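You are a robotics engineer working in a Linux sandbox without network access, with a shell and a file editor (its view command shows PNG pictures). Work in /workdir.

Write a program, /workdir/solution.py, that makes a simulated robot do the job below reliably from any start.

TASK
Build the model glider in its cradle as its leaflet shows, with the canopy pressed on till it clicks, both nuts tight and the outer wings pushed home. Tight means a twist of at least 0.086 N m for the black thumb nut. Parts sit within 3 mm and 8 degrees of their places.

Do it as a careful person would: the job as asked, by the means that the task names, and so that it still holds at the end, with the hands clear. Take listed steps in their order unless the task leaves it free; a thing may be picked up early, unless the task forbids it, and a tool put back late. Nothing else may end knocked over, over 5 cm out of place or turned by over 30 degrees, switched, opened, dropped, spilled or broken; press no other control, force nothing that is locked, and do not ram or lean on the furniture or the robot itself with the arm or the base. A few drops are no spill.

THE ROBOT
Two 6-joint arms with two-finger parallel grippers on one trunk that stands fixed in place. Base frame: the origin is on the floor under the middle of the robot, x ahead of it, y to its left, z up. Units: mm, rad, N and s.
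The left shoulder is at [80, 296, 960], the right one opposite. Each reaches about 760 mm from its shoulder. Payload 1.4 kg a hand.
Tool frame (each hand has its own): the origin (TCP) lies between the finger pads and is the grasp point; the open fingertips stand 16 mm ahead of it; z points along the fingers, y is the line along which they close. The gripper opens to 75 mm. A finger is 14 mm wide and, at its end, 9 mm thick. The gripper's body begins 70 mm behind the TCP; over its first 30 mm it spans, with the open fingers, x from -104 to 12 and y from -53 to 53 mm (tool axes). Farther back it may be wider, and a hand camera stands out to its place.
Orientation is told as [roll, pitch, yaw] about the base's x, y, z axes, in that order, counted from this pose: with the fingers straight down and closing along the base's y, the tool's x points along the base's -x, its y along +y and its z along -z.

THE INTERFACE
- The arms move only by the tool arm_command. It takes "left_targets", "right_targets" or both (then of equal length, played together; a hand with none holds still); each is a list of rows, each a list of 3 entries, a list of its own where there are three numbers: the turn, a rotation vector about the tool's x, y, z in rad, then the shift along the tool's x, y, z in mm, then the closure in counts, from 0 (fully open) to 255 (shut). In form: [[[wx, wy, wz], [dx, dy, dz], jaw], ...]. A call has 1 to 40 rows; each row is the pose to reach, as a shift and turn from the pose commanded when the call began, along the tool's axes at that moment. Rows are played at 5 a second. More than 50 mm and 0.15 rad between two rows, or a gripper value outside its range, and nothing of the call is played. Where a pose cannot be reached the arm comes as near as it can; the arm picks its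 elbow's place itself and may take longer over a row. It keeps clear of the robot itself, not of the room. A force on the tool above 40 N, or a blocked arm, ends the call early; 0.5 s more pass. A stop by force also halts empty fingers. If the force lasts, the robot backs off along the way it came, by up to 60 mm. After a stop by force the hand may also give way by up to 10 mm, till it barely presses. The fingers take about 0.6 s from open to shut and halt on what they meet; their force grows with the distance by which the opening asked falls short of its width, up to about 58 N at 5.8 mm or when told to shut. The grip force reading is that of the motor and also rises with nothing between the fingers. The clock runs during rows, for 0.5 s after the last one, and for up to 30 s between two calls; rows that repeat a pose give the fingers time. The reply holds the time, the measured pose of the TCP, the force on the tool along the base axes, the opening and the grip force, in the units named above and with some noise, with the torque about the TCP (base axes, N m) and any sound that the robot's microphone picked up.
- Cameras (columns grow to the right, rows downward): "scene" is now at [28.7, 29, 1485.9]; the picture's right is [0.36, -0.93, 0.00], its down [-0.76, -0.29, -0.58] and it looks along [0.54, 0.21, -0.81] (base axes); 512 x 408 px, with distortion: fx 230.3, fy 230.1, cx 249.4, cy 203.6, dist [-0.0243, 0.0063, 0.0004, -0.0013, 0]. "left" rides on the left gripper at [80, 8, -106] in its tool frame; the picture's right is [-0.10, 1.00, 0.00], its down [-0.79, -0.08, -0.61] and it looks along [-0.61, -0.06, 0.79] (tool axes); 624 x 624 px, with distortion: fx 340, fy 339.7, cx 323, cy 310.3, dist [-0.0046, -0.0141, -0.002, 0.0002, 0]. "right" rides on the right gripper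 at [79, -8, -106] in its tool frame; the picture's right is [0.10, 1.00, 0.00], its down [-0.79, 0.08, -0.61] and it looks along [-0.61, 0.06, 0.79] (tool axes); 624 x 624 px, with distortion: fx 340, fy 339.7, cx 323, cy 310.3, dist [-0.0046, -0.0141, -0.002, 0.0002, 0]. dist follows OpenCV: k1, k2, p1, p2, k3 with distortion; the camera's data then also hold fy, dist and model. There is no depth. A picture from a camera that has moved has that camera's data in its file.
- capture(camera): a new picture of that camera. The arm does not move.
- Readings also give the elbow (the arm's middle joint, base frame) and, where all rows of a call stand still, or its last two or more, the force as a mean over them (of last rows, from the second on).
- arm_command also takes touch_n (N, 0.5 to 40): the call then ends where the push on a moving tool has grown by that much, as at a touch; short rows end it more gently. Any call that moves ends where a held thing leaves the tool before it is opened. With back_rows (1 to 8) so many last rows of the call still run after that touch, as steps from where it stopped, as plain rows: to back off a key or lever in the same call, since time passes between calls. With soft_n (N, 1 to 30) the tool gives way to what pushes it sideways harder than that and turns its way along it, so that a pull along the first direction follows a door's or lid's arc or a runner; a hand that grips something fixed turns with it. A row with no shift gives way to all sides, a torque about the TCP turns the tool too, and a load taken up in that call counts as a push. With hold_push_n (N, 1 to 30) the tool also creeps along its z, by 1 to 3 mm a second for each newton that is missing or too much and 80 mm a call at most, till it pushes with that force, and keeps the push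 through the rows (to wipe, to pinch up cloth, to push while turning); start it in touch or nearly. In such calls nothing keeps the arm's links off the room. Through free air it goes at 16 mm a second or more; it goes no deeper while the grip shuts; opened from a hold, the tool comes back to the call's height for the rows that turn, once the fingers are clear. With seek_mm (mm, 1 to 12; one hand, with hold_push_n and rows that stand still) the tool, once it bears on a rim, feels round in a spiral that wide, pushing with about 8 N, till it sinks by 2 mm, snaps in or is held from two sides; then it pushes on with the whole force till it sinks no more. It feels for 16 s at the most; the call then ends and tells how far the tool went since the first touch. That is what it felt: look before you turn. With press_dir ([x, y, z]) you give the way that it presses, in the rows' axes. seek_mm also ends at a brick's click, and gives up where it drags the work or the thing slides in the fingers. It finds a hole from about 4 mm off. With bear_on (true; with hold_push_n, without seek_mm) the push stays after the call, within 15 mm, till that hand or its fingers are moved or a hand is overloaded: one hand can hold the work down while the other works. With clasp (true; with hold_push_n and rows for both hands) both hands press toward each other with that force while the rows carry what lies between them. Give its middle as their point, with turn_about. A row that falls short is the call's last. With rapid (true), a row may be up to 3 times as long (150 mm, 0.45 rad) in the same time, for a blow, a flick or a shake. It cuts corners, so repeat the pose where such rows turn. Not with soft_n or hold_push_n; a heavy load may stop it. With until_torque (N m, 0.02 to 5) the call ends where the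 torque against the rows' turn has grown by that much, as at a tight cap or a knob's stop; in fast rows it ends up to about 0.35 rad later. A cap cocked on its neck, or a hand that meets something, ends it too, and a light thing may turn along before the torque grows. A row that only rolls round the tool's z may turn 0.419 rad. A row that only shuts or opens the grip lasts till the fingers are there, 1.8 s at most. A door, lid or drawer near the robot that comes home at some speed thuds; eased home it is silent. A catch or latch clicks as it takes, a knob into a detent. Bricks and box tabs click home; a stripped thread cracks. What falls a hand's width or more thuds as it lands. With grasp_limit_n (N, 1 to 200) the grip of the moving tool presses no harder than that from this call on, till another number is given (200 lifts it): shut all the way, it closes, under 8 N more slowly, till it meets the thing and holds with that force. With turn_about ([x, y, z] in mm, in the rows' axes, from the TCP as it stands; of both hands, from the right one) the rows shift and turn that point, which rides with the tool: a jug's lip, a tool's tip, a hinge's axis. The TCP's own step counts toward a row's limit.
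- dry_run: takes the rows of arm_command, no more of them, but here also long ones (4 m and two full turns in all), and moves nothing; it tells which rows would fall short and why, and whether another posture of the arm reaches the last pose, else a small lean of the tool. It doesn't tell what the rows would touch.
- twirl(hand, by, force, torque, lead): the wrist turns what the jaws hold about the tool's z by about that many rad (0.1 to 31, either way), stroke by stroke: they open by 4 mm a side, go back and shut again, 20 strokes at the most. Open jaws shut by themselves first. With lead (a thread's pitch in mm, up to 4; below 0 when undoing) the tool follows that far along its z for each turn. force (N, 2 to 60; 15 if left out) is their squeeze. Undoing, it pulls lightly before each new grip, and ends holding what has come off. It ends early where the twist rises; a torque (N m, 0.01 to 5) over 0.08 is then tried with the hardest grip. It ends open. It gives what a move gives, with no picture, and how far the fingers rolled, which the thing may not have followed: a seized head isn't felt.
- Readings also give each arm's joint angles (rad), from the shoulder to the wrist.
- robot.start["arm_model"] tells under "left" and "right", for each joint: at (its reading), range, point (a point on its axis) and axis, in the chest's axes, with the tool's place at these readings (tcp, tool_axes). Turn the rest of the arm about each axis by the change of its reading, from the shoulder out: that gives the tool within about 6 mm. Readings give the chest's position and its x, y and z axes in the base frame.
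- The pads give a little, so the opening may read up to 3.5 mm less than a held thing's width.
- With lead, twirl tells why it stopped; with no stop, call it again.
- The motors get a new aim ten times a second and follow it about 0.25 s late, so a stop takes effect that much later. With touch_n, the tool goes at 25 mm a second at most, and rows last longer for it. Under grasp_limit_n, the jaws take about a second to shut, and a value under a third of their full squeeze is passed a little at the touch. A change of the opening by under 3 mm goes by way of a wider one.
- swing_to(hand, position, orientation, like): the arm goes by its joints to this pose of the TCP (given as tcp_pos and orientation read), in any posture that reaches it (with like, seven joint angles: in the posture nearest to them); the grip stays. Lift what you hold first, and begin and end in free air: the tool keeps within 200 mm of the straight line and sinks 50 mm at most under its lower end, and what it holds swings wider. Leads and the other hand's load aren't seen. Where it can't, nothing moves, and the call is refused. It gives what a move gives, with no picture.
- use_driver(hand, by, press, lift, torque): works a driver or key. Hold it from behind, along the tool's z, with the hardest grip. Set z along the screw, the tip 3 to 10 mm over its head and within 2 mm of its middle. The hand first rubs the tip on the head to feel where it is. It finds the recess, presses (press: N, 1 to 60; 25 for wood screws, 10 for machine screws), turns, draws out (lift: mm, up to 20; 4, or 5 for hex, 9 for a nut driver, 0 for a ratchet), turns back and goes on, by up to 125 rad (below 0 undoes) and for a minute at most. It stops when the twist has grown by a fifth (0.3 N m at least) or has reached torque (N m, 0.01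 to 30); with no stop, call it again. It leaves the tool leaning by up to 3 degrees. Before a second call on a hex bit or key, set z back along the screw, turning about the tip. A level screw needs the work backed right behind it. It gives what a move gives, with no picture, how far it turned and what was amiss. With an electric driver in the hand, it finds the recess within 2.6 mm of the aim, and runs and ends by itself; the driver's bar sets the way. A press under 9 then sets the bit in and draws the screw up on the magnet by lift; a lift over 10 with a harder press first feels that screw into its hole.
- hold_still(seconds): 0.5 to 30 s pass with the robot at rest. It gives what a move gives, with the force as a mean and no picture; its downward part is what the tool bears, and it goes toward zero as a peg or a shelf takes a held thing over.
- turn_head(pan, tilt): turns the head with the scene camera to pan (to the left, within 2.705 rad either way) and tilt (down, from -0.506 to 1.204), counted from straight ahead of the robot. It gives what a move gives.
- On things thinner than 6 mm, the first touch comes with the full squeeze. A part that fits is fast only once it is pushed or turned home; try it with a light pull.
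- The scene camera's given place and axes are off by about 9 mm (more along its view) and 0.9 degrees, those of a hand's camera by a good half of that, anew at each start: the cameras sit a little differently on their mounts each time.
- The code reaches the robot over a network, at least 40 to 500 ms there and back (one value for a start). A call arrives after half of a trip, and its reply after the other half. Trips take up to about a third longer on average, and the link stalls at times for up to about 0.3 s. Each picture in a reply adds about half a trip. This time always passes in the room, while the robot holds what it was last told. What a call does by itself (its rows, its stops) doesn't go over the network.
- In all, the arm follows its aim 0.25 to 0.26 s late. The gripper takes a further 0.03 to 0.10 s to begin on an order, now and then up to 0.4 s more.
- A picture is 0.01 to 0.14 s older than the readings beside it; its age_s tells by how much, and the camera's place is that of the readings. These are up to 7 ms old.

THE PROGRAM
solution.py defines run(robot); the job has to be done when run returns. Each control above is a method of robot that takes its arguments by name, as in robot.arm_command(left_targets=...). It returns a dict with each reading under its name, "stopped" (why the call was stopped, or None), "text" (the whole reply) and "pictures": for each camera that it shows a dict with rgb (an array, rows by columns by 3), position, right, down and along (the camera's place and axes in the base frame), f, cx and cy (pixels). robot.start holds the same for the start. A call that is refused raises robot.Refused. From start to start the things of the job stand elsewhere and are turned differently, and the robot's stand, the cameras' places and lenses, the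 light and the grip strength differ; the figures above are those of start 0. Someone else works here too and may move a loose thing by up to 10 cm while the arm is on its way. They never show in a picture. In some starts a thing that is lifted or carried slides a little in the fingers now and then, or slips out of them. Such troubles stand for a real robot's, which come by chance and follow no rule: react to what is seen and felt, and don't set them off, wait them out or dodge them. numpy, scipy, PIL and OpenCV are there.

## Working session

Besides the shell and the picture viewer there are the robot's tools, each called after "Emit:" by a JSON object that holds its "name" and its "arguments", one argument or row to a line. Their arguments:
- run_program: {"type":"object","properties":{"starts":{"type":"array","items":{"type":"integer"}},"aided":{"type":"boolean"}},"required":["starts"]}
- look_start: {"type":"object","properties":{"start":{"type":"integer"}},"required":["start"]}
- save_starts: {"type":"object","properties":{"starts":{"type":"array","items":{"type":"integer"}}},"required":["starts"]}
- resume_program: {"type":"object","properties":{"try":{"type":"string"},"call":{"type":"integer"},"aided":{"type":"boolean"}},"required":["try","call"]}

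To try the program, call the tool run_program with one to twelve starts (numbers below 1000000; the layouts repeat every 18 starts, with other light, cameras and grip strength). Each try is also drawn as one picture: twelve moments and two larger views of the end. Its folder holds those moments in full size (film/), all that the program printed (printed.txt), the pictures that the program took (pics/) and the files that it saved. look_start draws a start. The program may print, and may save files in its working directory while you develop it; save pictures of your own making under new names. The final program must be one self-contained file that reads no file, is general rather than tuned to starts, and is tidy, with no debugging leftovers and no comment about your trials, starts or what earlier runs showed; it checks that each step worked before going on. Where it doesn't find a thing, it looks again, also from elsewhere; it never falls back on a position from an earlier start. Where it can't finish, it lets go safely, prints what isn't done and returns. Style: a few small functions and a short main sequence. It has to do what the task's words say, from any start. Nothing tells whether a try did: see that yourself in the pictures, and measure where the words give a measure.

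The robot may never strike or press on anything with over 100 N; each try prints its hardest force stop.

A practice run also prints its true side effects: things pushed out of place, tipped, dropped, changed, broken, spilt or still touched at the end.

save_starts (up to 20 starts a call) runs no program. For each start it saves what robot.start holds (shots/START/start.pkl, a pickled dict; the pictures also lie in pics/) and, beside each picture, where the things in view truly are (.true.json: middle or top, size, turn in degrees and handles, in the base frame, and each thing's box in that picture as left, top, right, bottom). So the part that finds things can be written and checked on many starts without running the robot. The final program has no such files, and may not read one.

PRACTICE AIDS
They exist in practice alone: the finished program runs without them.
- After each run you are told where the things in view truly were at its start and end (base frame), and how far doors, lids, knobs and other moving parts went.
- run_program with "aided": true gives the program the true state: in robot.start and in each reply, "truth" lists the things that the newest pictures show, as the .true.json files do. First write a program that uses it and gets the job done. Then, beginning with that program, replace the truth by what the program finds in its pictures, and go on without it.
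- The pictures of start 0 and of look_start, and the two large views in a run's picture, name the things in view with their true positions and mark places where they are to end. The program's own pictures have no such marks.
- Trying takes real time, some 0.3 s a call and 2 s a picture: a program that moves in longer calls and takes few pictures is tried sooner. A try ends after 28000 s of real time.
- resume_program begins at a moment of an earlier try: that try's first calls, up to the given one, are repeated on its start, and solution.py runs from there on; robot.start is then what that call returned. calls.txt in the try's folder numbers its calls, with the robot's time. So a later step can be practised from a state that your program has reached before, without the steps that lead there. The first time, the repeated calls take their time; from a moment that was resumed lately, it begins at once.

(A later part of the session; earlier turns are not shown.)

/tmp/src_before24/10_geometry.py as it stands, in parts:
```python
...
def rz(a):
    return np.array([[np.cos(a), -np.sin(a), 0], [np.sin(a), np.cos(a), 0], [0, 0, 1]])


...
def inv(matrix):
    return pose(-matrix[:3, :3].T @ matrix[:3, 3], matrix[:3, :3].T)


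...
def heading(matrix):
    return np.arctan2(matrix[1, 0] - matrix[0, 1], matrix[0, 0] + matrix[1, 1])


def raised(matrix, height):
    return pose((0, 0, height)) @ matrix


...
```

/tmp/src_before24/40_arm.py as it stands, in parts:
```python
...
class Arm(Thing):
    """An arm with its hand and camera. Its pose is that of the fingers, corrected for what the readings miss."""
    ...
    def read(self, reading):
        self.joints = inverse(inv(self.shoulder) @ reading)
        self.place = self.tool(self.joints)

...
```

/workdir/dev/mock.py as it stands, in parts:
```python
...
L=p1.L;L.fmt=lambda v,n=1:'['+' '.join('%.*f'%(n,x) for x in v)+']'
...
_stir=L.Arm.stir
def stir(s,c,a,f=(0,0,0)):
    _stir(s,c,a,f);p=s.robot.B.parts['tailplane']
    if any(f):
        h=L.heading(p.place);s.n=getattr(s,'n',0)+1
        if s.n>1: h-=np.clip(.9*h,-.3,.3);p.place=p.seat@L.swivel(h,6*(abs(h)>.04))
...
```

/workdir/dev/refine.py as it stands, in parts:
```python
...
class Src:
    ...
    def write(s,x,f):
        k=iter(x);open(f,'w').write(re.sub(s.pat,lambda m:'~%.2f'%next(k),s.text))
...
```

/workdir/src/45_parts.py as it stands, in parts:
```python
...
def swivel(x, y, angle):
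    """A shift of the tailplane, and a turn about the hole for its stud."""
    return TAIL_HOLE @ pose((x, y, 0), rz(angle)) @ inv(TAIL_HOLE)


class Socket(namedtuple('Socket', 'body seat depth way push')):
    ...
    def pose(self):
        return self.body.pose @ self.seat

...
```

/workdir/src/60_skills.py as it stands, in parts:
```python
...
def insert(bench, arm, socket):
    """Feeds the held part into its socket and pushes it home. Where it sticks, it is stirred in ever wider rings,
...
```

```bash
cd /workdir; cat src/55_plan.py src/60_skills.py src/70_main.py
```

```text
# ---------------------------------------------------------------- choosing arm and grip

Plan = namedtuple('Plan', 'cost arm grip goal')
ROOM = 8  # by this much the jaws stand wider than what they are to take
AWKWARD = 5.6  # a plan that costs more is worth a detour


def strain(arm, tools, way):
    """For poses of the tool, a cost for how near the joints come to their limits."""
    least = np.min([leeway(arm.solve_roughly(pose(shift) @ tools)) for shift in way], axis=0)
    return np.where(least > 0.04, 0.1 / np.maximum(least, 0.04), np.inf)


def crowding(arm, tool, width, way, obstacles, weights=1):
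    """A cost for how near the hand comes to the table and the obstacles on its way."""
    nearest = 10
    for shift in way:
        nearest = np.minimum(nearest, gaps(hand_at(arm, pose(shift) @ tool, width + ROOM), obstacles, 10))
        if nearest.min() < 0.8:
            return np.inf
    return (weights * (10 - nearest) ** 2).sum() / 100


def hindrance(arm, part, grip, where, way, obstacles):
    """The crowding of the hand that has the part there. What the part does not rest on is known less well, and counts for more."""
    near = [thing for thing in obstacles if thing.shape.gap(apply(inv(thing.pose), (where @ grip.tool)[None, :3, 3]), 220) < 220]
    weights = np.array([1, 1, *(1 if way is not LIFT or (part.holder and 'holder' in thing.name) else 4 for thing in near)])
    return crowding(arm, where @ grip.tool, grip.width, way, [Thing(part.name, part.shape, where), *near], weights)


def best_plan(arms, part, start, ends, entry, obstacles):
    """The best arm and grip with which the part can be taken at the start and brought to one of the ends, or None."""
    def room(arm, grip, where, way):
        key = tuple((where @ grip.tool).round(1).flat)
        if key not in known:
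            known[key] = hindrance(arm, part, grip, where, way, obstacles)
        return known[key]

    tools = np.array([grip.tool for grip in part.grips])
    costs = np.array([strain(arm, start @ tools, LIFT) + strain(arm, ends[:, None] @ tools, entry) for arm in arms])
    costs += np.add.outer([(end[2, 3] > ends[0, 2, 3] + 3) * (1.5 + abs(heading(end))) for end in ends], [grip.cost for grip in part.grips])
    known, best = {}, Plan(np.inf, None, None, None)
    for a, e, g in zip(*np.unravel_index(np.argsort(costs, axis=None), costs.shape)):
        arm, grip, cost = arms[a], part.grips[g], costs[a, e, g]
        if cost >= best.cost or (best.arm and len(known) > 100):
            break
        cost += room(arm, grip, start, LIFT)
        cost += cost < best.cost and is_hidden(apply(start, part.shape.middle), raised(start @ grip.tool @ arm.mount, 30), obstacles)
        if cost < best.cost and cost + room(arm, grip, ends[e], entry) < best.cost:
            best = Plan(cost + room(arm, grip, ends[e], entry), arm, grip, ends[e])
    return best if best.arm else None


def when_due(bench, part):
    """The obstacles as they will stand when it is the part's turn."""
    parts, fin = list(bench.parts.values()), bench.parts['fin']
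    earlier = [other for other in parts[:parts.index(part)] if other.parent is None]
    spare = [Thing('fin', fin.shape, fin.holder.pose @ pose(SPARE_SLOT))] if parts.index(part) < parts.index(fin) else []
    return bench.obstacles(part, *earlier) + spare + [Thing(other.name, other.shape, other.goal) for other in earlier]


def free_spots(bench, part):
    """A few roomy spots on the table."""
    others, spots, chosen = bench.obstacles(part) + when_due(bench, part), [], []
    for x, y in product(range(-60, 141, 20), range(-260, 381, 20)):
        spot = apply(bench.cradle.pose, (x, y, 0))
        room = min(other.shape.distance(apply(inv(other.pose), [spot + (0, 0, 10)]))[0] for other in others)
        if abs(y) > 100 and room > part.shape.radius + 12:
            spots.append((abs(spot[0] - 400) + abs(spot[1] - 200) / 2 - 3 * min(room, 80), spot))
    for _, spot in sorted(spots, key=lambda item: item[0]):
        if len(chosen) < 3 and all(norm(spot - other) > 70 for other in chosen):
            chosen.append(spot)
    return chosen


def stopovers(bench, part):
    """Poses to which the part can be moved, to be taken anew."""
    if part.name == 'fin':
        nudged = [pose((x, y, 0)) @ bench.stand_place for x, y in ((0, 22), (-24, 24), (-34, 0), (0, 35), (24, 24), (0, -22))]
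        return [part.holder.pose @ pose(SPARE_SLOT)] + [
            where for where in nudged if gaps([(part.holder.shape, where)], bench.obstacles(part, part.holder), 5)[1:].min() > 2]
    if part.name == 'tailplane' and part.on_holder:
        shifts = product(np.radians((-20, 20, -35, 35, -46, 46)), ((0, 0, 0), (-12, 0, 0), (4, -14, 0), (4, 14, 0)))
        others = bench.obstacles(part, part.holder, bench.parts['wing centre'].holder)
        places = [part.holder.pose @ pose(shift, rz(yaw)) for yaw, shift in shifts]
        return [where for where in places if gaps([(part.shape, where)], others, 5)[1:].min() > 4]
    spots = [] if part.name == 'fuselage' else free_spots(bench, part)
    return [pose(spot, rz(yaw)) @ pose(part.shape.middle * (-1, -1, 0)) for spot, yaw in product(spots, np.radians([0, 45, -45, 90, -90]))]


def plan_stopover(bench, part):
    """If the part cannot go to its seat well from where it is: a plan that takes it to a better place."""
    later, dragged = when_due(bench, part), part.name == 'tailplane' and part.on_holder
    overhung = not part.holder and gaps([(part.shape, raised(part.lying, height)) for height in (25, 50)], later, 5)[1:].min() < 5
    direct = not overhung and best_plan(bench.arms, part, part.lying, part.goal @ part.seatings, part.entry, later)
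    if direct and direct.cost < (2.2 if part.name == 'fin' else AWKWARD if part.on_holder else 4.5):
        return None
    best, least = None, direct.cost - 0.5 if direct else np.inf
    for tried, stopover in enumerate(stopovers(bench, part)):
        first = Plan(0, None, None, stopover) if dragged else best_plan(bench.arms, part, part.lying, stopover @ part.turns, LIFT, bench.obstacles(part))
        second = first and first.cost < least and best_plan(bench.arms, part, stopover, part.goal @ part.seatings, part.entry, later)
        if second and max(first.cost, second.cost) < least:
            best, least = first, max(first.cost, second.cost)
        if least < (4.8 if dragged else 2.7 + 0.2 * tried):
            break
    return best


def offset_from(goal, plate):
    """How the tailplane is shifted and turned from the goal, about the hole for its stud."""
    between = inv(goal @ TAIL_HOLE) @ plate.pose @ TAIL_HOLE
    return np.r_[between[:2, 3] * (plate.parent is None), heading(between)]


def plan_drag(bench, plate, goal):
    """A plan to press on the tailplane with the open fingertips, and to drag it as far toward the goal as may be."""
    pressed, offset = copy(plate), offset_from(goal, plate)
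    pressed.grips = [Grip(fingertips_at(3, 0, 7.5, yaw, tilt), 28 / max(abs(np.sin(yaw)), 0.5) - ROOM, (tilt - 0.3) ** 2 + yaw ** 2)
                     for yaw, tilt in product(np.radians(range(-60, 61, 10)), np.radians(range(10, 61, 5)))]
    for left in (-0.3, 0, 0.35, 0.65):
        plan = best_plan(bench.arms, pressed, goal @ swivel(*offset), (goal @ swivel(*left * offset))[None], LIFT, bench.obstacles(plate))
        if plan and (plan.cost < 3.5 or left > 0.5):
            return plan
    raise Trouble(f'neither arm can turn the {plate.name}')


def plan_strokes(bench, nut):
    """The arm, and poses of the tool in the seated nut's frame, for the longest clockwise stroke that is within reach and clear."""
    obstacles, runs = bench.obstacles(nut), []
    turns = np.array([pose(turn=rz(angle)) for angle in np.arange(2.6, -2.6, -0.1)])
    for arm, grip in product(bench.arms, nut.grips):
        if abs(heading(grip.tool[:3, :3] @ DOWN)) < 0.01 and grip.tool[2, 0] < 0.01:
            tools = raised(nut.goal, -THREAD) @ turns @ grip.tool
            costs = strain(arm, tools, LIFT[:2])
            costs = [cost + crowding(arm, tool, grip.width, LIFT[:1], obstacles) if cost < 2 else np.inf for tool, cost in zip(tools, costs)]
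            for first, count in product(range(len(turns)), range(6, 25)):
                if first + count <= len(turns):
                    runs.append((grip.cost + max(costs[first:first + count]) + 60 / count, arm, turns[first:first + count] @ grip.tool))
    cost, arm, stroke = min(runs, key=lambda run: run[0])
    if cost == np.inf:
        raise Trouble(f'the {nut.name} cannot be turned')
    return arm, stroke
# ---------------------------------------------------------------- checking by sight

def refit(bench, thing, picture, sigma, least, pivot=None):
    """Fits the thing to the picture, if that bears out at least this share of its outline. Returns the share, or else 0."""
    before = thing.pose
    support = fit([picture], thing, sigma, bench.things, pivot)
    show(bench, thing, [picture], before, support)  #dev
    if support < least:
        thing.put(before, thing.parent)
    return support * (support >= least)


def fit_loose(bench, part, picture, shift, turn):
    """Notes just where a loose part lies, if the picture shows it about where it was."""
    holders = [part.holder] if part.on_holder else []
    for holder in holders:
        holder.put(holder.pose, part)
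    part.place, slant = part.lying, 0.3 if part.rest is part.upright else 2
    pivot = pose(part.middle, rz(heading(part.pose @ inv(part.rest))))
    found = refit(bench, part, picture, spread((shift, shift, 1.5), (slant, slant, turn)), 0.45, pivot)
    for holder in holders:
        holder.put(holder.pose, None)
    return found


def check_loose(bench, arm, part, shift, turn):
    """Notes just where a loose part lies, as this arm sees it. False if the arm had to go elsewhere to see it."""
    here = arm.joints
    for elsewhere in bench.look_around(arm, part.middle, bench.obstacles(part), 2):
        if fit_loose(bench, part, arm.picture, *((4, 4) if elsewhere else (shift, turn))):
            if elsewhere:
                bench.travel(arm, here)
            return not elsewhere
        if bench.spot(arm.picture, part, SURE):
            raise Trouble(f'the {part.name} lies elsewhere')
    part.forget()
    raise Trouble(f'the {part.name} is not where it was')


def chain(body):
    """The body and all that it sits on, from the bottom up."""
    return chain(body.parent) + [body] if body else []


def check_body(bench, body, picture, near):
    """Notes just where the body stands, and what it sits on, as this arm sees them around a point. False if it does not show."""
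    base, *parts = chain(body)
    for thing in (base, *parts):
        thing.place = thing.anchor
    seen = refit(bench, base, picture, spread(1.8, 0.3), 0.3, pose(near))
    if seen < 0.55:
        seen = refit(bench, base, picture, spread((5, 5, 3), (0.3, 0.3, 2)), max(seen + 0.15, 0.45), pose(near)) or seen
    for part in parts:
        roll = 2.5 if part is not body and body.name == 'wing centre' else 0.6
        seen = refit(bench, part, picture, spread((0.5, 0.5, 0.3), (roll, 0.15, 50 / part.shape.radius)), 0.35, part.pose)
    return seen > 0


def check_held(bench, arm, picture):
    """Notes just how the part sits in the fingers, where it may have slid, mostly downward. False if the picture should show it there and does not."""
    part, closing = arm.load, arm.pose[:3, 1]
    level = unit(np.cross(closing, UP))
    pivot = pose(apply(arm.pose, (0, 0, 10)), np.c_[level, closing, np.cross(level, closing)])
    part.place = part.anchor
    support, likely = refit(bench, part, picture, spread((1.1, 0.5, 1.1), (1.2, 1.5, 1)), 0.45, pivot), part.place
    part.place, along = part.anchor, 2 + part.shape.radius / 30
    if support < 0.8 and refit(bench, part, picture, spread((along, 0.7, 4), (2, 8, 2)), max(support + 0.12, 0.55), pivot):
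        part.anchor, support = part.place, 1
    else:
        part.place = likely
    hidden = picture.shows(apply(part.pose, part.shape.skin), bench.obstacles(part)).mean() < 0.15
    picture.cover([part])
    return support > 0 or hidden


def check_seat(bench, part):
    """Looks, if need be from several sides, whether the part sits at its seat. If not, notes where it is."""
    arm, before = min(bench.arms, key=lambda arm: norm(arm.pose[:3, 3] - part.middle)), part.place
    seat = min(raised(part.seat, -THREAD * ('nut' in part.name)) @ part.turns, key=lambda seat: separation(seat, before))
    for _ in bench.look_around(arm, part.middle, [], 3):
        part.place = seat
        check_body(bench, part.body, arm.picture, part.middle)
        seen = refit(bench, part, arm.picture, spread(0.6 + 2.5 * abs(part.way), 1.5), 0.45)
        offset = to_step(inv(seat) @ part.place)
        say('SEATED?', part.name, '%.2f' % seen, fmt(offset * (1, 1, 1, 57, 57, 57)), loud=True)  #dev
        if seen and norm(offset[:3]) < 2.2 and norm(offset[3:]) < 0.07:
            part.place = part.anchor = seat @ pose(turn=rz(offset[5]))
            return
    part.place = before
    if not refit(bench, part, arm.picture, spread(5, 6), 0.55):
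        part.forget()
    elif not (part.hole is not None and norm((part.place @ part.hole - seat @ part.hole)[:2, 3]) < 3):
        part.put(part.pose, None)
        part.rest = part.pose
    raise Trouble(f'the {part.name} is not at its seat')


# ---------------------------------------------------------------- taking and placing

DOWNWARD = np.array([0.0, 0, -1])


def lift(arm):
    start = arm.pose
    for height in (8, 30):
        arm.line_to(raised(start, height), 6)
        note('lift', arm, raised(start, height))  #dev


def grasp(bench, part, arm, grip):
    """Shuts the fingers on the part where it lies."""
    bench.travel(arm, arm.solve(raised(part.lying @ grip.tool, 50)))
    in_view = check_loose(bench, arm, part, 4, 4)
    if hindrance(arm, part, grip, part.lying, LIFT, bench.obstacles(part)) == np.inf:
        raise Trouble(f'there is no room to take the {part.name} that way')
    part.grips = [other._replace(cost=other.cost + 0.8 * (separation(other.tool, grip.tool) < 12)) for other in part.grips]
    arm.open_to(grip.width + ROOM + 4)
    arm.poise(raised(part.pose @ grip.tool, 18), DOWNWARD, 1.5, 2)
    if in_view and not check_loose(bench, arm, part, 1.5, 1.5):
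        arm.poise(raised(part.pose @ grip.tool, 18), DOWNWARD, 1.5, 2)
    arm.open_to(grip.width + ROOM)
    arm.poise(part.pose @ grip.tool, DOWNWARD, 0.7, 4)
    arm.open_to(0)
    note('shut %.1f' % grip.width, arm, part.pose @ grip.tool)  #dev
    if not -5 < arm.width - grip.width < 2:
        part.forget()
        raise Trouble(f'the fingers missed the {part.name}')
    off_centre = apply(inv(arm.pose), (part.pose @ grip.tool)[:3, 3])[1]
    part.origin = part.lying
    part.put(pose(-off_centre * arm.pose[:3, 1]) @ part.pose, arm)
    arm.load, part.anchor = part, part.place


def take(bench, part, arm, grip):
    grasp(bench, part, arm, grip)
    lift(arm)
    if not check_held(bench, arm, arm.look()):
        raise Trouble(f'the {part.name} does not sit in the fingers as it should')


def outlook(bench, arm, tool, body, near):
    """The joints, for the tool somewhere above that pose, from which the camera sees the most of the body around a point."""
    points = np.vstack([apply(thing.pose, thing.shape.points[thing.shape.colour != '']) for thing in chain(body)])
    weights, picture, views = np.exp(-0.5 * (norm(points - near, axis=1) / 40) ** 2), copy(arm.picture), []
    for shift in product((0, -35, 35, -70, 70), (0, -35, 35, -70, 70), (25, 55, 85)):
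        picture.camera = pose(shift) @ tool @ arm.mount
        views.append((norm(shift) / 300 - np.average(picture.shows(points), weights=weights), shift))
    for _, shift in sorted(views):
        joints = arm.solve(pose(shift) @ tool)
        if leeway(joints) > 0.04 and bench.clearance(arm, joints) > 10:
            say('outlook', shift, '%.2f' % _)  #dev
            return joints
    return arm.solve(raised(tool, 25))


def bring(bench, arm, socket):
    """Brings the held part, by sight, to just before its socket."""
    near = socket.pose[:3, 3]
    bench.travel(arm, outlook(bench, arm, socket.tool(arm, socket.depth + 12), socket.body, near))
    check_held(bench, arm, arm.look())
    if not check_body(bench, socket.body, arm.picture, near):
        raise Trouble(f'the {socket.body.name} does not show in its place')
    bench.travel(arm, arm.solve(raised(socket.tool(arm, socket.depth + 12), 25)))
    arm.line_to(socket.tool(arm, socket.depth + 12))


def let_go(arm, body):
    if arm.load:
        arm.load.put(arm.load.pose, body)
        arm.play([arm.joints])
    arm.load = None
    arm.open_to(arm.width + 3 + ROOM)
    note('open', arm)  #dev
    lift(arm)
    arm.open_to(75)


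def watch(bench, arm, socket, footing):
    """Looks at the held part and at its socket, whose base stands about at this footing. Returns how far the part has yet to go in, and how it is off to the side."""
    base = chain(socket.body)[0]
    base.place = footing
    check_held(bench, arm, arm.look())
    refit(bench, base, arm.picture, spread(0.9, 0.05), 0.5, socket.pose)
    offset = (arm.load.pose - socket.pose)[:3, 3]
    return -offset @ socket.inward, offset - socket.inward * (offset @ socket.inward)


def insert(bench, arm, socket):
    """Feeds the held part into its socket and pushes it home. Where it sticks, it is stirred in ever wider rings,
    the widest along the camera's line of sight. False if it does not go in."""
    sideways = unit(np.cross(socket.inward, socket.pose[:3, 3] - arm.picture.eye))
    axes, footing = np.array([0.85 * sideways, 1.2 * np.cross(sideways, socket.inward)]), chain(socket.body)[0].place
    centre = socket.tool(arm, socket.depth + 7)
    arm.stir(centre, axes)
    trim, least, stalls, drift = pose((centre - arm.pose)[:3, 3]), np.inf, 0, 0
    note('trim', arm, centre)  #dev
    while stalls < 8:
        left, aside = watch(bench, arm, socket, footing)
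        least, stalls = (left, 0) if left < least - 1.2 else (least, stalls + 1)
        home = left < min(2.5, socket.depth / 2)
        inside = home or left < socket.depth - 4
        say('PECK', arm.load.name, fmt(aside), 'st', stalls, 'left %.1f' % left, loud=True)  #dev
        if left < -7 or norm(aside) > (5 if inside else 8):
            break
        if home and (stalls > 1 or not socket.push):
            return True
        drift = np.clip(drift * (stalls > 0) - 0.7 * aside * (left < socket.depth + 1.5), -5, 5)
        push = np.interp(stalls, (0, 1), (4.5, socket.push)) if home else 4.5 if inside else 3.5 + 0.2 * stalls
        centre = socket.tool(arm, left - push, aside if inside else drift)
        arm.stir(trim @ centre, axes * (1.2 + 0.55 * stalls * (not home)))
        note('stir', arm, centre)  #dev
    arm.line_to(socket.tool(arm, socket.depth + 8, inside * aside), 5)
    lift(arm)
    return False


def put_in(bench, arm, socket):
    """Puts the held part into the socket."""
    for _ in range(3):
        bring(bench, arm, socket)
        if insert(bench, arm, socket):
            return
    raise Trouble(f'the {arm.load.name} does not go in')


def set_down(bench, arm, where):
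    """Sets the held part down, on the table or on its holder."""
    part = arm.load
    if part.name == 'fin':
        slot = min((pose(), pose(SPARE_SLOT)), key=lambda slot: separation(part.holder.pose @ slot, where))
        part.holder.anchor = part.holder.place
        put_in(bench, arm, Socket(part.holder, slot, part.depth, DOWNWARD, 0))
    else:
        bench.travel(arm, arm.solve(raised(where @ inv(part.place), 35)))
        check_held(bench, arm, arm.look())
        arm.poise(raised(where @ inv(part.place), 3), DOWNWARD, 0.8)
        arm.line_to(raised(where @ inv(part.place), -0.7))
    let_go(arm, None)
    if where is not part.origin:
        part.rest = part.upright if part.name == 'fin' or not part.holder else pose((0, 0, TABLE))
    check_loose(bench, arm, part, 2, 2)


def nudge(bench, part, arm, grip, goal):
    """Slides a holder a little way, by the part that stands in it."""
    shift = (goal - part.pose)[:3, 3] * (1, 1, 0)
    grasp(bench, part, arm, grip)
    part.holder.put(part.holder.pose, part)
    for tool in [pose(share * shift) @ arm.pose for share in np.linspace(0, 1, 5)[1:]]:
        arm.line_to(tool)
    part.holder.put(part.holder.pose, None)
    let_go(arm, None)
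    check_loose(bench, arm, part, 2, 3)


def drag(bench, plate, goal):
    """Drags the tailplane toward the goal, with the fingertips on top of it: on its rails, or about its stud until it drops onto the pin."""
    def look():
        shift, slant = (0.5, 5) if plate.parent else (3, 0.7)
        if not refit(bench, plate, arm.picture, spread((shift, shift, 2.5), (slant, slant, 5)), 0.3, plate.pose @ TAIL_HOLE):
            raise Trouble(f'the {plate.name} does not show under the fingers')
        say('TWIST', fmt(to_step(inv(goal) @ plate.pose) * (1, 1, 1, 57, 57, 57), 0), loud=True)  #dev
        return offset_from(goal, plate), np.clip(apply(inv(goal) @ plate.pose, (10, 0, 0))[2], 0, PIN * bool(plate.parent))

    _, arm, grip, _ = plan_drag(bench, plate, goal)
    say('DRAG', arm.name, fmt(to_step(grip.tool @ pose(turn=DOWN)) * (1, 1, 1, 57, 57, 57), 0), loud=True)  #dev
    bench.travel(arm, arm.solve(raised(goal @ swivel(*offset_from(goal, plate)) @ grip.tool, 30)))
    arm.open_to(grip.width + ROOM)
    if plate.parent:
        check_body(bench, plate.parent, arm.look(), plate.middle)
    else:
        check_loose(bench, arm, plate, 4, 4)
        arm.look()
    offset, height = look()
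    hand = offset
    arm.poise(raised(goal @ swivel(*hand) @ grip.tool, height + 3), DOWNWARD, 1.5, 2)
    for count in range(10):
        tool = raised(goal @ swivel(*hand) @ grip.tool, height - 3.5)
        if leeway(arm.solve(tool)) < 0.04 or norm((hand - offset) * (1, 1, 30)) > 14:
            break
        arm.stir(tool, np.eye(3)[:2] * (1.5 + 0.2 * count), 2 * DOWNWARD)
        note('twist', arm, tool)  #dev
        arm.look()
        offset, height = look()
        if height < 1.3 and norm(offset * (1, 1, 50)) < 4:
            break
        hand = hand - 0.9 * offset * min(1, 12 / norm(offset * (1, 1, 50)))
    arm.play([arm.joints])
    lift(arm)
    arm.open_to(75)
    check_seen = arm.look()  #dev
    look()  #dev


def swing(arm, arc, end):
    """Turns the open hand round a nut, to that pose of the arc."""
    start = np.argmin([separation(tool, arm.pose) for tool in arc])
    arm.play([arm.solve(raised(arc[k], 2)) for k in (*range(start, end, 3 if end > start else -3), end, end)], 110)
    if separation(arm.pose, raised(arc[end], 0.5), 30) > 1.5:
        arm.line_to(raised(arc[end], 0.5))


def tighten(bench, nut):
    """Turns the nut down its stud, stroke by stroke, until it has thrice withstood a good twist."""
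    arm, stroke = plan_strokes(bench, nut)
    tight = raised(nut.seat, -THREAD)
    easiest = leeway(arm.solve_roughly(raised(nut.goal @ stroke, 40))).argmax()
    bench.travel(arm, arm.solve(raised(nut.goal @ stroke[easiest], 35)))
    check_body(bench, nut.body, arm.look(), nut.goal[:3, 3])
    if not refit(bench, nut, arm.picture, spread((0.7, 0.7, 4), 1), 0.35):
        nut.forget()
        raise Trouble(f'the {nut.name} is not on its stud')
    arc = nut.body.pose @ tight @ stroke
    say('stroke', arm.name, len(stroke), fmt(to_step(stroke[0])), loud=True)  #dev
    arm.open_to(28)
    arm.poise(raised(arc[easiest], 2), DOWNWARD, 1, 2)
    turned, stops = 0, 0
    while stops < 3:
        swing(arm, arc, 0)
        arm.open_to(0)
        note('shut', arm, arc[0])  #dev
        if turned > 10 * 2 * np.pi or not 14 < arm.width < 19:
            raise Trouble(f'the {nut.name} does not come tight')
        before, path = arm.pose, [arm.solve(raised(tool, -2)) for tool in (*arc[1:], arc[-1])]
        ran_on = arm.play(path, 17, until_torque=0.25) if stops else arm.play(path, until_torque=0.15)
        angle = heading(before @ inv(arm.pose))
        turned, stops = turned + angle, 0 if ran_on else 1 if angle > 0.6 else stops + 1
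        note('turned %.2f %d' % (turned / 6.283, stops), arm, arc[-1])  #dev
        arm.open_to(27)
    say('turned %.2f' % (turned / 6.283), loud=True)  #dev
    swing(arm, arc, easiest)
    let_go(arm, None)
# ---------------------------------------------------------------- the job

def shift_to_reach(bench, part):
    """Moves the part elsewhere, if it cannot go to its seat well from where it lies."""
    plan = plan_stopover(bench, part)
    if plan: say('STOPOVER', part.name, plan.arm and plan.arm.name, '%.1f' % plan.cost, fmt(to_step(inv(part.pose) @ plan.goal if not plan.arm else plan.goal), 1), loud=True)  #dev
    if plan and not plan.arm:
        part.origin = part.lying
        for _ in range(4):
            if separation(part.lying, plan.goal, 50) > 6:
                drag(bench, part, plan.goal)
    elif plan and part.name == 'fin' and separation(plan.goal, part.pose) < 60:
        nudge(bench, part, plan.arm, plan.grip, plan.goal)
    elif plan:
        take(bench, part, plan.arm, plan.grip)
        set_down(bench, plan.arm, plan.goal)


def put_on(bench, part):
    """Takes the part and puts it on the glider."""
    def plan_way():
        return best_plan(bench.arms, part, part.lying, part.goal @ part.seatings, part.entry, bench.obstacles(part))

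    plan = plan_way()
    if not plan or plan.cost > AWKWARD:
        shift_to_reach(bench, part)
        plan = plan_way()
    if not plan:
        raise Trouble(f'neither arm can bring the {part.name} to its seat')
    arm, seating = plan.arm, inv(part.goal) @ plan.goal
    say('PLAN', part.name, plan.arm.name, '%.1f' % plan.cost, fmt(to_step(plan.grip.tool @ pose(turn=DOWN)) * (1, 1, 1, 57, 57, 57), 0), 'askew %.2f' % heading(seating) if seating[2, 3] > 1 else '', loud=True)  #dev
    take(bench, part, arm, plan.grip)
    arm.clicked = False
    put_in(bench, arm, Socket(part.body, part.seat @ seating, part.depth - seating[2, 3], part.way, part.push))
    if part.name == 'canopy' and not arm.clicked:
        part.push += 4
        raise Trouble('the canopy has not clicked')
    let_go(arm, part.body)
    part.place = part.seat @ seating


def assemble(bench, part):
    """Mounts the part, and checks that it sits."""
    if part.parent is None:
        put_on(bench, part)
    if 'nut' in part.name:
        tighten(bench, part)
    for _ in range(3):
        if part.name == 'tailplane' and separation(part.place, part.seat, 30) > 3.5:
            drag(bench, part, part.goal)
    check_seat(bench, part)


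def free_hands(bench):
    """Puts back what a hand still holds, and takes the hands off the work."""
    for arm in bench.arms:
        if arm.width < 1.5:
            arm.lose_load()
        if arm.load:
            lift(arm)
            set_down(bench, arm, arm.load.origin)
        elif arm.jaw:
            let_go(arm, None)


def persist(step, bench, part):
    """Does a step. After a trouble, frees the hands, looks for the part if need be, and tries anew."""
    for _ in range(8):
        try:
            free_hands(bench)
            if part.place is not None:
                return step(bench, part)
        except Trouble as trouble:
            say('TROUBLE', part.name, trouble, loud=True)  #dev
            last = trouble
        if part.place is None:
            bench.survey([part])
    raise last


def get_ready(bench):
    """Finds the cradle and the parts, and moves those parts that would be hard to get at later."""
    bench.find_cradle()
    for arm in bench.arms:
        arm.renew_aim()
    for arm in bench.arms:
        bench.calibrate(arm)
    bench.survey(list(bench.parts.values()))
    bench.stand_place = bench.parts['fin'].holder.pose
    snapshot(bench, 'surveyed')  #dev
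    for name in ('battery', 'weight', 'canopy', 'wing nut', 'tail nut', 'pod', 'fin'):
        persist(shift_to_reach, bench, bench.parts[name])


def withdraw(bench):
    for _ in range(3):
        with suppress(Trouble):
            free_hands(bench)
            for arm in bench.arms:
                bench.travel_alone(arm, bench.parking(arm))
            return


def run(robot):
    bench = Bench(robot)
    to_do = list(bench.parts.values())
    try:
        get_ready(bench)
        while to_do:
            persist(assemble, bench, to_do[0])
            snapshot(bench, to_do[0].name)  #dev
            to_do.pop(0)
    except Trouble as trouble:
        print(f'Stopped, as {trouble}. Not done:', ', '.join(part.name for part in to_do))
        say('STOPPED', trouble, loud=True)  #dev
    withdraw(bench)
```

```bash
cd /workdir; cat dev/mock.py dev/p1.py dev/x0.py dev/harness.py dev/build.py dev/sum.sh dev/ed.py
```

```text
"""mock.py "layouts": runs the main sequence on a contact-free, picture-free mock robot"""
import sys,time,pickle,types,traceback; sys.path.insert(0,'/workdir/dev')
import p1,numpy as np
from scipy.spatial.transform import Rotation as R
L=p1.L;L.fmt=lambda v,n=1:'['+' '.join('%.*f'%(n,x) for x in v)+']'
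OUT=[]
def say(*a,loud=False):
    if a[0] in('TROUBLE','SKIP') : OUT.append(' '.join(map(str,a[:4 if a[0]=='STOPOVER' else 9])))
    if a[0]=='PLAN' and float(a[3])>6: OUT.append(' '.join(map(str,a[1:])))
    if a[0]=='stroke': OUT.append('st %s%s'%a[1:3])
L.say=say;L.fit=lambda *a,**k:1.0;L.STATE=1
def look(s):
    s.picture=copy.copy(PIC);s.picture.camera=s.pose@s.mount;return s.picture
import copy;PIC=L.Picture(pickle.load(open("/workdir/shots/0/start.pkl","rb"))["pictures"]["left"],np.eye(4));PIC.cover=lambda t:None;PIC.free[400:]=0;L.Arm.look=look

L.insert=lambda b,arm,s:(arm.stir(s.tool(arm,s.depth),np.eye(3)[:2]*5),arm.line_to(s.tool(arm,0)),True)[2];L.FRICTION*=0
_take=L.grasp
def take(b,p,a,g): b.robot.w=g.width-1;_take(b,p,a,g);b.robot.w=16.5
L.grasp=take
class Fake:
    def __init__(s,B): s.B=B;s.cmd={a.name:a.shoulder@L.forward(a.joints) for a in B.arms};s.w=16.5;s.rows=s.calls=s.turn=0
    def arm_command(s,rapid=False,until_torque=None,**k):
        (key,rows),=k.items();h=key.split('_')[0];arm=s.B.arms[h=='right'];T0=prev=s.cmd[h];s.calls+=1;s.rows+=len(rows);stop=None
        for w,d,j in rows:
            T=T0@L.from_step(np.r_[d,w]);st=L.to_step(L.inv(prev)@T);f=3 if rapid else 1
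            assert np.linalg.norm(st[:3])<50*f and np.linalg.norm(st[3:])<.15*f,'row too long'
            if L.leeway(L.inverse(L.inv(arm.shoulder)@T))<0: OUT.append('LIMIT')
            prev=T
            if until_torque:
                s.turn+=1
                if s.turn%60>56: stop='torque grew';break
        s.cmd[h]=T
        return {'text':'','stopped':stop,h+'_tcp_pos':T[:3,3],h+'_orientation':R.from_matrix(T[:3,:3]@L.DOWN).as_euler('xyz'),h+'_width':s.w if j==255 else 75*(1-j/255),h+'_wrist_force':[0]*3,h+'_ft_torque':[0]*3}
L.Arm.clicked=property(lambda s:True,lambda s,v:None);L.Arm.renew_aim=lambda s:None;Fake.Refused=KeyError;L.print=lambda *a:OUT.append(' '.join(a))
_stir=L.Arm.stir
def stir(s,c,a,f=(0,0,0)):
    _stir(s,c,a,f);p=s.robot.B.parts['tailplane']
    if any(f):
        h=L.heading(p.place);s.n=getattr(s,'n',0)+1
        if s.n>1: h-=np.clip(.9*h,-.3,.3);p.place=p.seat@L.swivel(h,6*(abs(h)>.04))
L.Arm.stir=stir;_B=L.Bench
for s in eval(sys.argv[1]):
    L.Bench=_B;B=p1.bench(s);B.robot=F=Fake(B);OUT.clear();t0=time.time();L.Bench=lambda r:B
    for a in B.arms: a.robot=F
    B.find_cradle=lambda:0;B.calibrate=lambda a:0;B.survey=lambda w:len(w)>1 or (_ for _ in ()).throw(L.Trouble('survey'))
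    try: L.run(F)
    except Exception: OUT.append(traceback.format_exc()[-600:])
    print(s,'%.0fs %d calls'%(time.time()-t0,F.calls),' | '.join(OUT),flush=True)
import sys,time,pickle; sys.path.insert(0,'/workdir/dev')
import lib,truth,numpy as np,types
L=lib.load(99);CR=pickle.load(open('/workdir/dev/cr.pkl','rb'))
MAP={'fuselage':'fuselage','battery':'battery','weight':'weight','canopy':'canopy','tailplane':'tailplane','wing centre':'centre','wing nut':'nut','tail nut':'nut2','fin':'fin','pod':'pod','green wing':'green','red wing':'red'}
def bench(s):
    B=L.Bench(types.SimpleNamespace(start=pickle.load(open(f'/workdir/shots/{s}/start.pkl','rb'))));T=truth.layout(s)
    c=CR[s][:2,3];B.cradle.place=B.cradle.anchor=L.pose([round((c[0]-6)/50)*50+4,round((c[1]+65)/50)*50-65,740]);B.fixtures=L.fixtures(B.cradle)
    for k,v in MAP.items():
        p=B.parts[k];p.place=T[v].copy();p.place[2,3]=p.rest[2,3]
        if p.holder: p.holder.place=p.place
    B.stand_place=B.parts['fin'].holder.pose
    return B
def desc(P,part):
    if not P: return 'NONE'
    T=P.goal@P.grip.tool;G=P.grip.tool;lean=np.arcsin(abs(G[2,1]))
    return '%s%.1f t%.0f'%(P.arm.name[0],P.cost,np.degrees(np.arcsin(-G[2,0]/np.cos(lean))))+(' @%.0f l%.0f'%(L.apply(G,[0,0,11])[1],np.degrees(lean))+' y%.0f'%np.degrees(L.heading(P.goal)) if part.name in('tailplane','wing centre') else '')
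if __name__=='__main__':
  for s in eval(sys.argv[1]):
    B=bench(s);o=[];t0=time.time()
    for k,p in B.parts.items():
        P=L.plan_stopover(B,p)
        if P: o.append('*%s>(%d,%d,%d) %s'%(k[:6],*P.goal[:2,3],np.degrees(L.heading(P.goal)),desc(P,p)));p.place=P.goal
    t1=time.time()
    for k,p in B.parts.items():
        P=L.best_plan(B.arms,p,p.pose,p.goal@p.seatings,p.entry,B.obstacles(p))
        if not P or P.cost>3.2 or k in('tailplane','wing centre'): o.append(k[:6]+':'+desc(P,p))
        if k=='tailplane' and P and P.goal[2,3]>p.goal[2,3]+1:
            p.put(P.goal,p.body);a,t=L.plan_twist(B,p);o[-1]+=' tw%s t%.0f y%.0f'%(a.name[0],np.degrees(np.arcsin(-t[2,0])),np.degrees(L.heading(t[:3,:3]@L.DOWN)))
        p.put(p.goal,p.body)
    print(s,'%.0f+%.0fs'%(t1-t0,time.time()-t1),' | '.join(o),flush=True)
def state(run,tag):
    """a bench as a dev run saved it"""
    st=pickle.load(open('/workdir/runs/%s/state_%s.pkl'%(run.replace('_','_start'),tag),'rb'));B=bench(0)
    every={t.name:t for t in [B.cradle,*B.arms,*B.parts.values(),*[p.holder for p in B.parts.values() if p.holder]]}
    for a in B.arms: vars(a).update(st['arms'][a.name])
    for p in B.parts.values(): p.forget()
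    for n,(place,parent) in st['things'].items(): every[n].place=every[n].anchor=place;every[n].parent=every.get(parent)
    B.fixtures=L.fixtures(B.cradle);return B
experiment = None
# ---- development harness (appended by dev/build.py)
import pickle, traceback, time, base64
LOG, TEXT, PICS, CALLS = [], [], [], [0]; cv2.setNumThreads(1)
def fmt(v, n=1): return '[' + ' '.join('%.*f' % (n, x) for x in v) + ']'
def say(*a, loud=False):
    s = '%d ' % CALLS[0] + ' '.join(map(str, a)); TEXT.append(s)
    if loud: TEXT[-1] += ' !!'
    if 'END' in s or 'Traceback' in s: print(s)
def note(tag, arm, goal=None):
    s = ''
    if goal is not None:
        s = 'err %s rot %s' % (fmt(arm.pose[:3, 3] - goal[:3, 3]), fmt(np.degrees(Rotation.from_matrix(arm.pose[:3, :3] @ goal[:3, :3].T).as_rotvec())))
    say(tag, arm.name[0], 'z%.1f' % arm.pose[2, 3], s, 'lag', fmt((forward(arm.aim) - forward(arm.joints))[:3, 3]), 'F', fmt(arm.force, 0), 'T', fmt(arm.torque, 2), 'dj', fmt((arm.aim - arm.joints) * 1000, 0), 'w%.1f' % arm.width)
def show(bench, thing, pictures, before, support):
    p = pictures[-1]; now = thing.pose; c = thing.shape.middle
    say('FIT', thing.name, 'q%.2f' % support, 'at', fmt(now[:3, 3]), fmt(np.degrees(Rotation.from_matrix(now[:3, :3]).as_rotvec())), 'moved', fmt(apply(now, c) - apply(before, c)), fmt(np.degrees(Rotation.from_matrix(now[:3, :3] @ before[:3, :3].T).as_rotvec())))
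    scene = [t for t in bench.things if t.name != thing.name] + [thing]
    uv = [trace(p, t, scene)[1] for t in scene if t.rides_on(thing)]
    PICS.append(dict(call=p.shot['call'], at=CALLS[0], name=thing.name, uv=np.vstack(uv).astype('f4'), q=support, camera=p.camera, pose=now, before=before, joints=getattr(p, 'joints', None), free=np.packbits(p.free), scene={t.name: t.pose for t in scene}))
class Recorder:
    def __init__(s, robot): s.r, s.start, s.Refused = robot, robot.start, robot.Refused
    def __getattr__(s, name):
        def call(**kw):
            rep = getattr(s.r, name)(**kw); CALLS[0] += 1
            for p in rep.get('pictures', {}).values(): p['call'] = CALLS[0]
            LOG.append(dict(n=CALLS[0], name=name, kw=kw, rep={k: v for k, v in rep.items() if k not in ('pictures', 'arm_model')}, pics={c: {k: v for k, v in p.items() if k != 'rgb'} for c, p in rep.get('pictures', {}).items()}))
            odd = [l for l in rep['text'].split('\n') if not re.match(r'time|left_|right_|chest|head pan|taken|(left|right) joints allow|truth', l)]
            if odd or rep.get('stopped'): say('  >>', name, rep.get('stopped'), '|', ' '.join(odd)[:400])
            return rep
        return call
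def snapshot(bench, tag):
    things = {t.name: (t.place, t.parent.name if t.parent else None) for t in bench.things}
    arms = {a.name: {k: v for k, v in vars(a).items() if isinstance(v, (np.ndarray, int, float)) or k == 'sightings'} for a in bench.arms}
    pickle.dump(dict(things=things, arms=arms, call=CALLS[0]), open('state_%s.pkl' % tag.replace(' ', '_'), 'wb')); say('STATE', tag, 't=%.0f cpu=%.0f' % (time.time() - T0, time.process_time())); flush()
def restore(robot, state):
    start = robot.start
    robot.start = dict(BLANK); bench = Bench(robot); robot.start = start
    every = {t.name: t for t in [bench.cradle, *bench.arms, *bench.parts.values(), *[p.holder for p in bench.parts.values() if p.holder]]}
    for a in bench.arms:
        vars(a).update(state['arms'][a.name])
        for side, finger in a.fingers.items(): finger.place = pose((0, side * a.width / 2, 0))
    for n, (place, parent) in state['things'].items():
        every[n].place, every[n].parent = place, every.get(parent)
        if parent in ('left', 'right'): every[parent].load = every[n]
    bench.fixtures = fixtures(bench.cradle); CALLS[0] = state['call']
    return bench
BLANK = {h + k: v for h in ('left', 'right') for k, v in (('_orientation', [0, 0, 0]), ('_tcp_pos', [350, 0, 980]), ('_width', 75), ('_ft_torque', [0, 0, 0]), ('_wrist_force', [0, 0, 0]))}
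BLANK['text'] = ''
BLANK['pictures'] = {h: dict(position=[0, 0, 0], right=[1, 0, 0], down=[0, 1, 0], along=[0, 0, 1]) for h in ('left', 'right')}
main = run
def run(robot):
    global T0
    T0 = time.time(); robot = Recorder(robot)
    for p in robot.start.get('pictures', {}).values(): p['call'] = 0
    try:
        experiment(restore(robot, pickle.loads(base64.b64decode(STATE))) if STATE else Bench(robot)) if experiment else main(robot)
    except Exception:
        say(traceback.format_exc()[-900:], loud=True)
    finally:
        say('END t=%.0f cpu=%.0f' % (time.time() - T0, time.process_time()), loud=True); flush(); pickle.dump(dict(log=LOG, fits=PICS), open('log.pkl', 'wb'))
def flush(): open('notes.txt', 'w').write('\n'.join(TEXT) + '\n')
"""build.py final | build.py EXPERIMENT.py [state.pkl]"""
import sys,re,base64,pickle; sys.path.insert(0,'/workdir/dev')
import lib
t=lib.clean(lib.text())
if sys.argv[1]=='final':
    t=''.join(l for l in t.splitlines(True) if not l.rstrip().endswith('#dev'))
else:
    st=open(sys.argv[2],'rb').read() if len(sys.argv)>2 else None
    if len(sys.argv)>3: d=pickle.loads(st);d['call']=int(sys.argv[3]);st=pickle.dumps(d)
    t+='\n\n'+open('/workdir/dev/harness.py').read()+'\nSTATE=%r\n'%(st and base64.b64encode(st))+open(sys.argv[1]).read()
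    if st: print('resume at call',pickle.loads(st)['call'])
compile(t,'s','exec');open('/workdir/solution.py','w').write(t)
#!/bin/bash
# summary of a run's notes
for d in "$@"; do echo "=== $d"; grep -E '!!|heard' runs/${d/_/_start}/notes.txt | grep -v STATE | sed 's/ !!//; s/   >> arm_command None |//' | python3 -c "
import sys,re
out=[];pk=None
for l in sys.stdin:
    l=l.strip()[:130]
    m=re.match(r'(\d+) PECK .*left (\S+)',l)
    if m:
        if pk is None: out.append(m[1]+' pecks'); pk=1
        out[-1]+=' '+m[2]; continue
    pk=None
    m=re.match(r'(\d+) SEATED\? .*? (\d\.\d\d) \[(.*)\]',l)
    if m:
        v=list(map(float,m[3].split())); l='%s seat q%s '%(m[1],m[2])+('[%s]'%m[3] if max(map(abs,v))>1.0 else '')
    out.append(l)
print(' | '.join(out))
"; done
def sub(f,a,b,n=1):
    f='/workdir/'+f;t=open(f).read(); assert a in t,(f,a); open(f,'w').write(t.replace(a,b,n))
def fn(f,name,new):
    """replace a top-level function, or a method if the new text is indented"""
    import re
    f='/workdir/'+f;t=open(f).read();ind='    ' if new.startswith('    ') else ''
    m=re.search(r'^%sdef %s\(.*?(?=\n+%s\S|\n+\S|\Z)'%(ind,name,ind),t,re.S|re.M);assert m,name
    open(f,'w').write(t[:m.start()]+new.rstrip('\n')+t[m.end():]+('' if t[m.end():] else '\n'))
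```

```bash
cd /workdir; cat > /tmp/e.py <<'E'
import sys;sys.path.insert(0,'dev')
from ed import *
t=open('dev/mock.py').read()
a=t.index('def stir(s,c,a');b=t.index('L.Arm.stir=stir')
t=t[:a]+'''def stir(s,c,a,f=(0,0,0)):
    _stir(s,c,a,f);p=s.robot.B.parts['tailplane']
    if any(f):
        if getattr(s,'last',None) is not None:
            d=c@L.inv(s.last);n=L.pose(turn=L.rz(L.heading(d)));new=d@p.pose
            if p.parent:
                h=L.heading(p.place)+L.heading(d);p.place=L.raised(p.seat@L.swivel(0,0,h),6*(abs(h)>.04))
            else: new[2,3]=p.pose[2,3];p.place=new
        s.last=c
_lift=L.lift
def lift(a): a.last=None;_lift(a)
L.lift=lift
'''+t[b:]
t=t.replace("if a[0] in('TROUBLE','SKIP')","if a[0] in('TROUBLE','SKIP','STOPOVER','DRAG')").replace("a[:4 if a[0]=='STOPOVER' else 9]","a[:5 if a[0]=='STOPOVER' else 9]")
open('dev/mock.py','w').write(t)
E
python3 /tmp/e.py; export OMP_NUM_THREADS=1; (timeout 550 python3 dev/mock.py "[0,1,2,3,4,5,6,7,8]" > /tmp/ma.txt 2>&1 &) ; timeout 550 python3 dev/mock.py "range(9,18)" > /tmp/mb.txt 2>&1; sleep 20; cat /tmp/ma.txt /tmp/mb.txt | cut -c1-900
```

```text
0 16s 347 calls STOPOVER pod left 1.1 [474.0 351.3 740.0 0.0 0.0 1.6] | STOPOVER fin left 1.4 [610.8 271.0 760.0 0.0 0.0 0.3] | STOPOVER tailplane None 0.0 [4.0 -14.0 0.0 0.0 0.0 0.8] | DRAG right [-5 0 23 0 -45 0] | tailplane left 6.3 [-0 1 16 -35 -35 -84] askew 0.60 | DRAG left [-5 1 23 -4 -45 -9] | st left24 | st left18
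1 18s 369 calls STOPOVER battery left 0.9 [434.0 285.0 740.0 0.0 0.0 3.1] | STOPOVER canopy left 2.2 [414.0 365.0 740.0 0.0 0.0 1.6] | STOPOVER pod left 1.0 [474.0 201.3 740.0 0.0 0.0 1.6] | STOPOVER fin left 1.4 [613.2 231.0 760.0 0.0 0.0 0.1] | DRAG left [-6 -2 22 5 -55 9] | st left24 | st left16
2 17s 323 calls STOPOVER fin left 1.6 [594.0 73.4 760.0 0.0 0.0 0.1] | DRAG right [-3 -5 22 17 -48 37] | st right24 | st right13
3 20s 333 calls STOPOVER fin left 1.3 [530.4 176.9 760.0 0.0 0.0 0.5] | DRAG left [-4 -3 23 8 -44 19] | DRAG right [-4 -6 21 21 -57 36] | st left24 | st left11
4 24s 349 calls STOPOVER tail nut left 2.5 [444.0 275.0 740.0 -0.0 -0.0 -2.9] | STOPOVER pod right 2.5 [420.3 175.0 740.0 0.0 0.0 0.0] | STOPOVER fin left 1.2 [557.2 171.0 760.0 0.0 0.0 0.1] | DRAG left [-3 5 22 -17 -48 -37] | st left24 | st left20
5 18s 329 calls STOPOVER canopy left 2.6 [504.0 425.0 740.0 0.0 0.0 1.6] | STOPOVER fin left 1.1 [565.0 236.3 760.0 0.0 0.0 -0.0] | DRAG left [-3 5 22 -17 -48 -37] | st left24 | st left22
6 20s 340 calls STOPOVER canopy left 2.4 [444.0 475.0 740.0 0.0 0.0 -1.6] | STOPOVER pod left 2.7 [401.4 252.4 740.0 0.0 0.0 0.8] | STOPOVER tailplane None 0.0 [-12.0 0.0 0.0 0.0 0.0 0.6] | DRAG right [-2 -1 24 3 -30 10] | DRAG left [-3 1 24 -3 -35 -10] | st left24 | st left24
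7 14s 339 calls STOPOVER pod left 1.5 [391.4 397.6 740.0 0.0 0.0 -0.8] | STOPOVER fin left 1.2 [526.0 191.0 760.0 0.0 0.0 0.5] | DRAG left [-5 3 22 -9 -49 -19] | st left24 | st left11
8 14s 315 calls STOPOVER tailplane None 0.0 [0.0 0.0 0.0 0.0 0.0 -0.3] | DRAG right [-2 0 24 0 -30 0] | DRAG left [-5 1 22 -4 -50 -9] | st left24 | st left11
9 16s 316 calls STOPOVER fin left 1.3 [570.6 133.5 760.0 0.0 0.0 -0.1] | DRAG right [-3 -5 23 16 -43 38] | st right24 | st right18
10 16s 325 calls STOPOVER canopy left 2.3 [424.0 475.0 740.0 0.0 0.0 -1.6] | STOPOVER pod left 1.1 [341.4 477.6 740.0 0.0 0.0 -0.8] | DRAG left [-3 1 24 -3 -35 -10] | st left24 | st left24
11 17s 332 calls STOPOVER pod left 1.0 [440.3 105.0 740.0 0.0 0.0 0.0] | STOPOVER fin left 1.3 [561.4 135.3 760.0 0.0 0.0 0.2] | DRAG right [-3 -5 23 16 -43 38] | st right24 | st right18
12 17s 352 calls STOPOVER canopy left 2.6 [454.0 275.0 740.0 0.0 0.0 0.0] | STOPOVER pod left 1.1 [434.0 191.3 740.0 0.0 0.0 1.6] | STOPOVER fin left 1.7 [623.2 49.7 760.0 0.0 0.0 0.0] | DRAG right [-3 -5 22 17 -48 37] | st right24 | st right13
13 20s 345 calls STOPOVER pod left 1.5 [420.3 305.0 740.0 0.0 0.0 0.0] | STOPOVER fin left 1.4 [586.6 131.2 760.0 0.0 0.0 0.1] | STOPOVER tailplane None 0.0 [0.0 0.0 0.0 0.0 0.0 -0.3] | DRAG right [-2 0 24 0 -30 0] | DRAG right [-3 -5 23 16 -43 38] | st right24 | st right18
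14 20s 298 calls STOPOVER tail nut left 2.1 [414.0 195.0 740.0 0.0 0.0 -0.5] | st right24 | st right24
15 22s 314 calls STOPOVER canopy left 2.1 [454.0 285.0 740.0 0.0 0.0 1.6] | STOPOVER tail nut left 4.5 [394.0 185.0 740.0 -0.0 -0.0 -2.9] | st right24 | st right22
16 18s 317 calls STOPOVER tail nut left 2.1 [414.0 265.0 740.0 0.0 0.0 2.1] | STOPOVER fin left 1.3 [504.4 118.6 760.0 0.0 0.0 0.0] | st right24 | st right22
17 14s 311 calls STOPOVER tailplane None 0.0 [0.0 0.0 0.0 0.0 0.0 -0.3] | DRAG right [-2 0 24 0 -30 0] | DRAG right [-6 -3 21 10 -59 18] | st right24 | st right13
```

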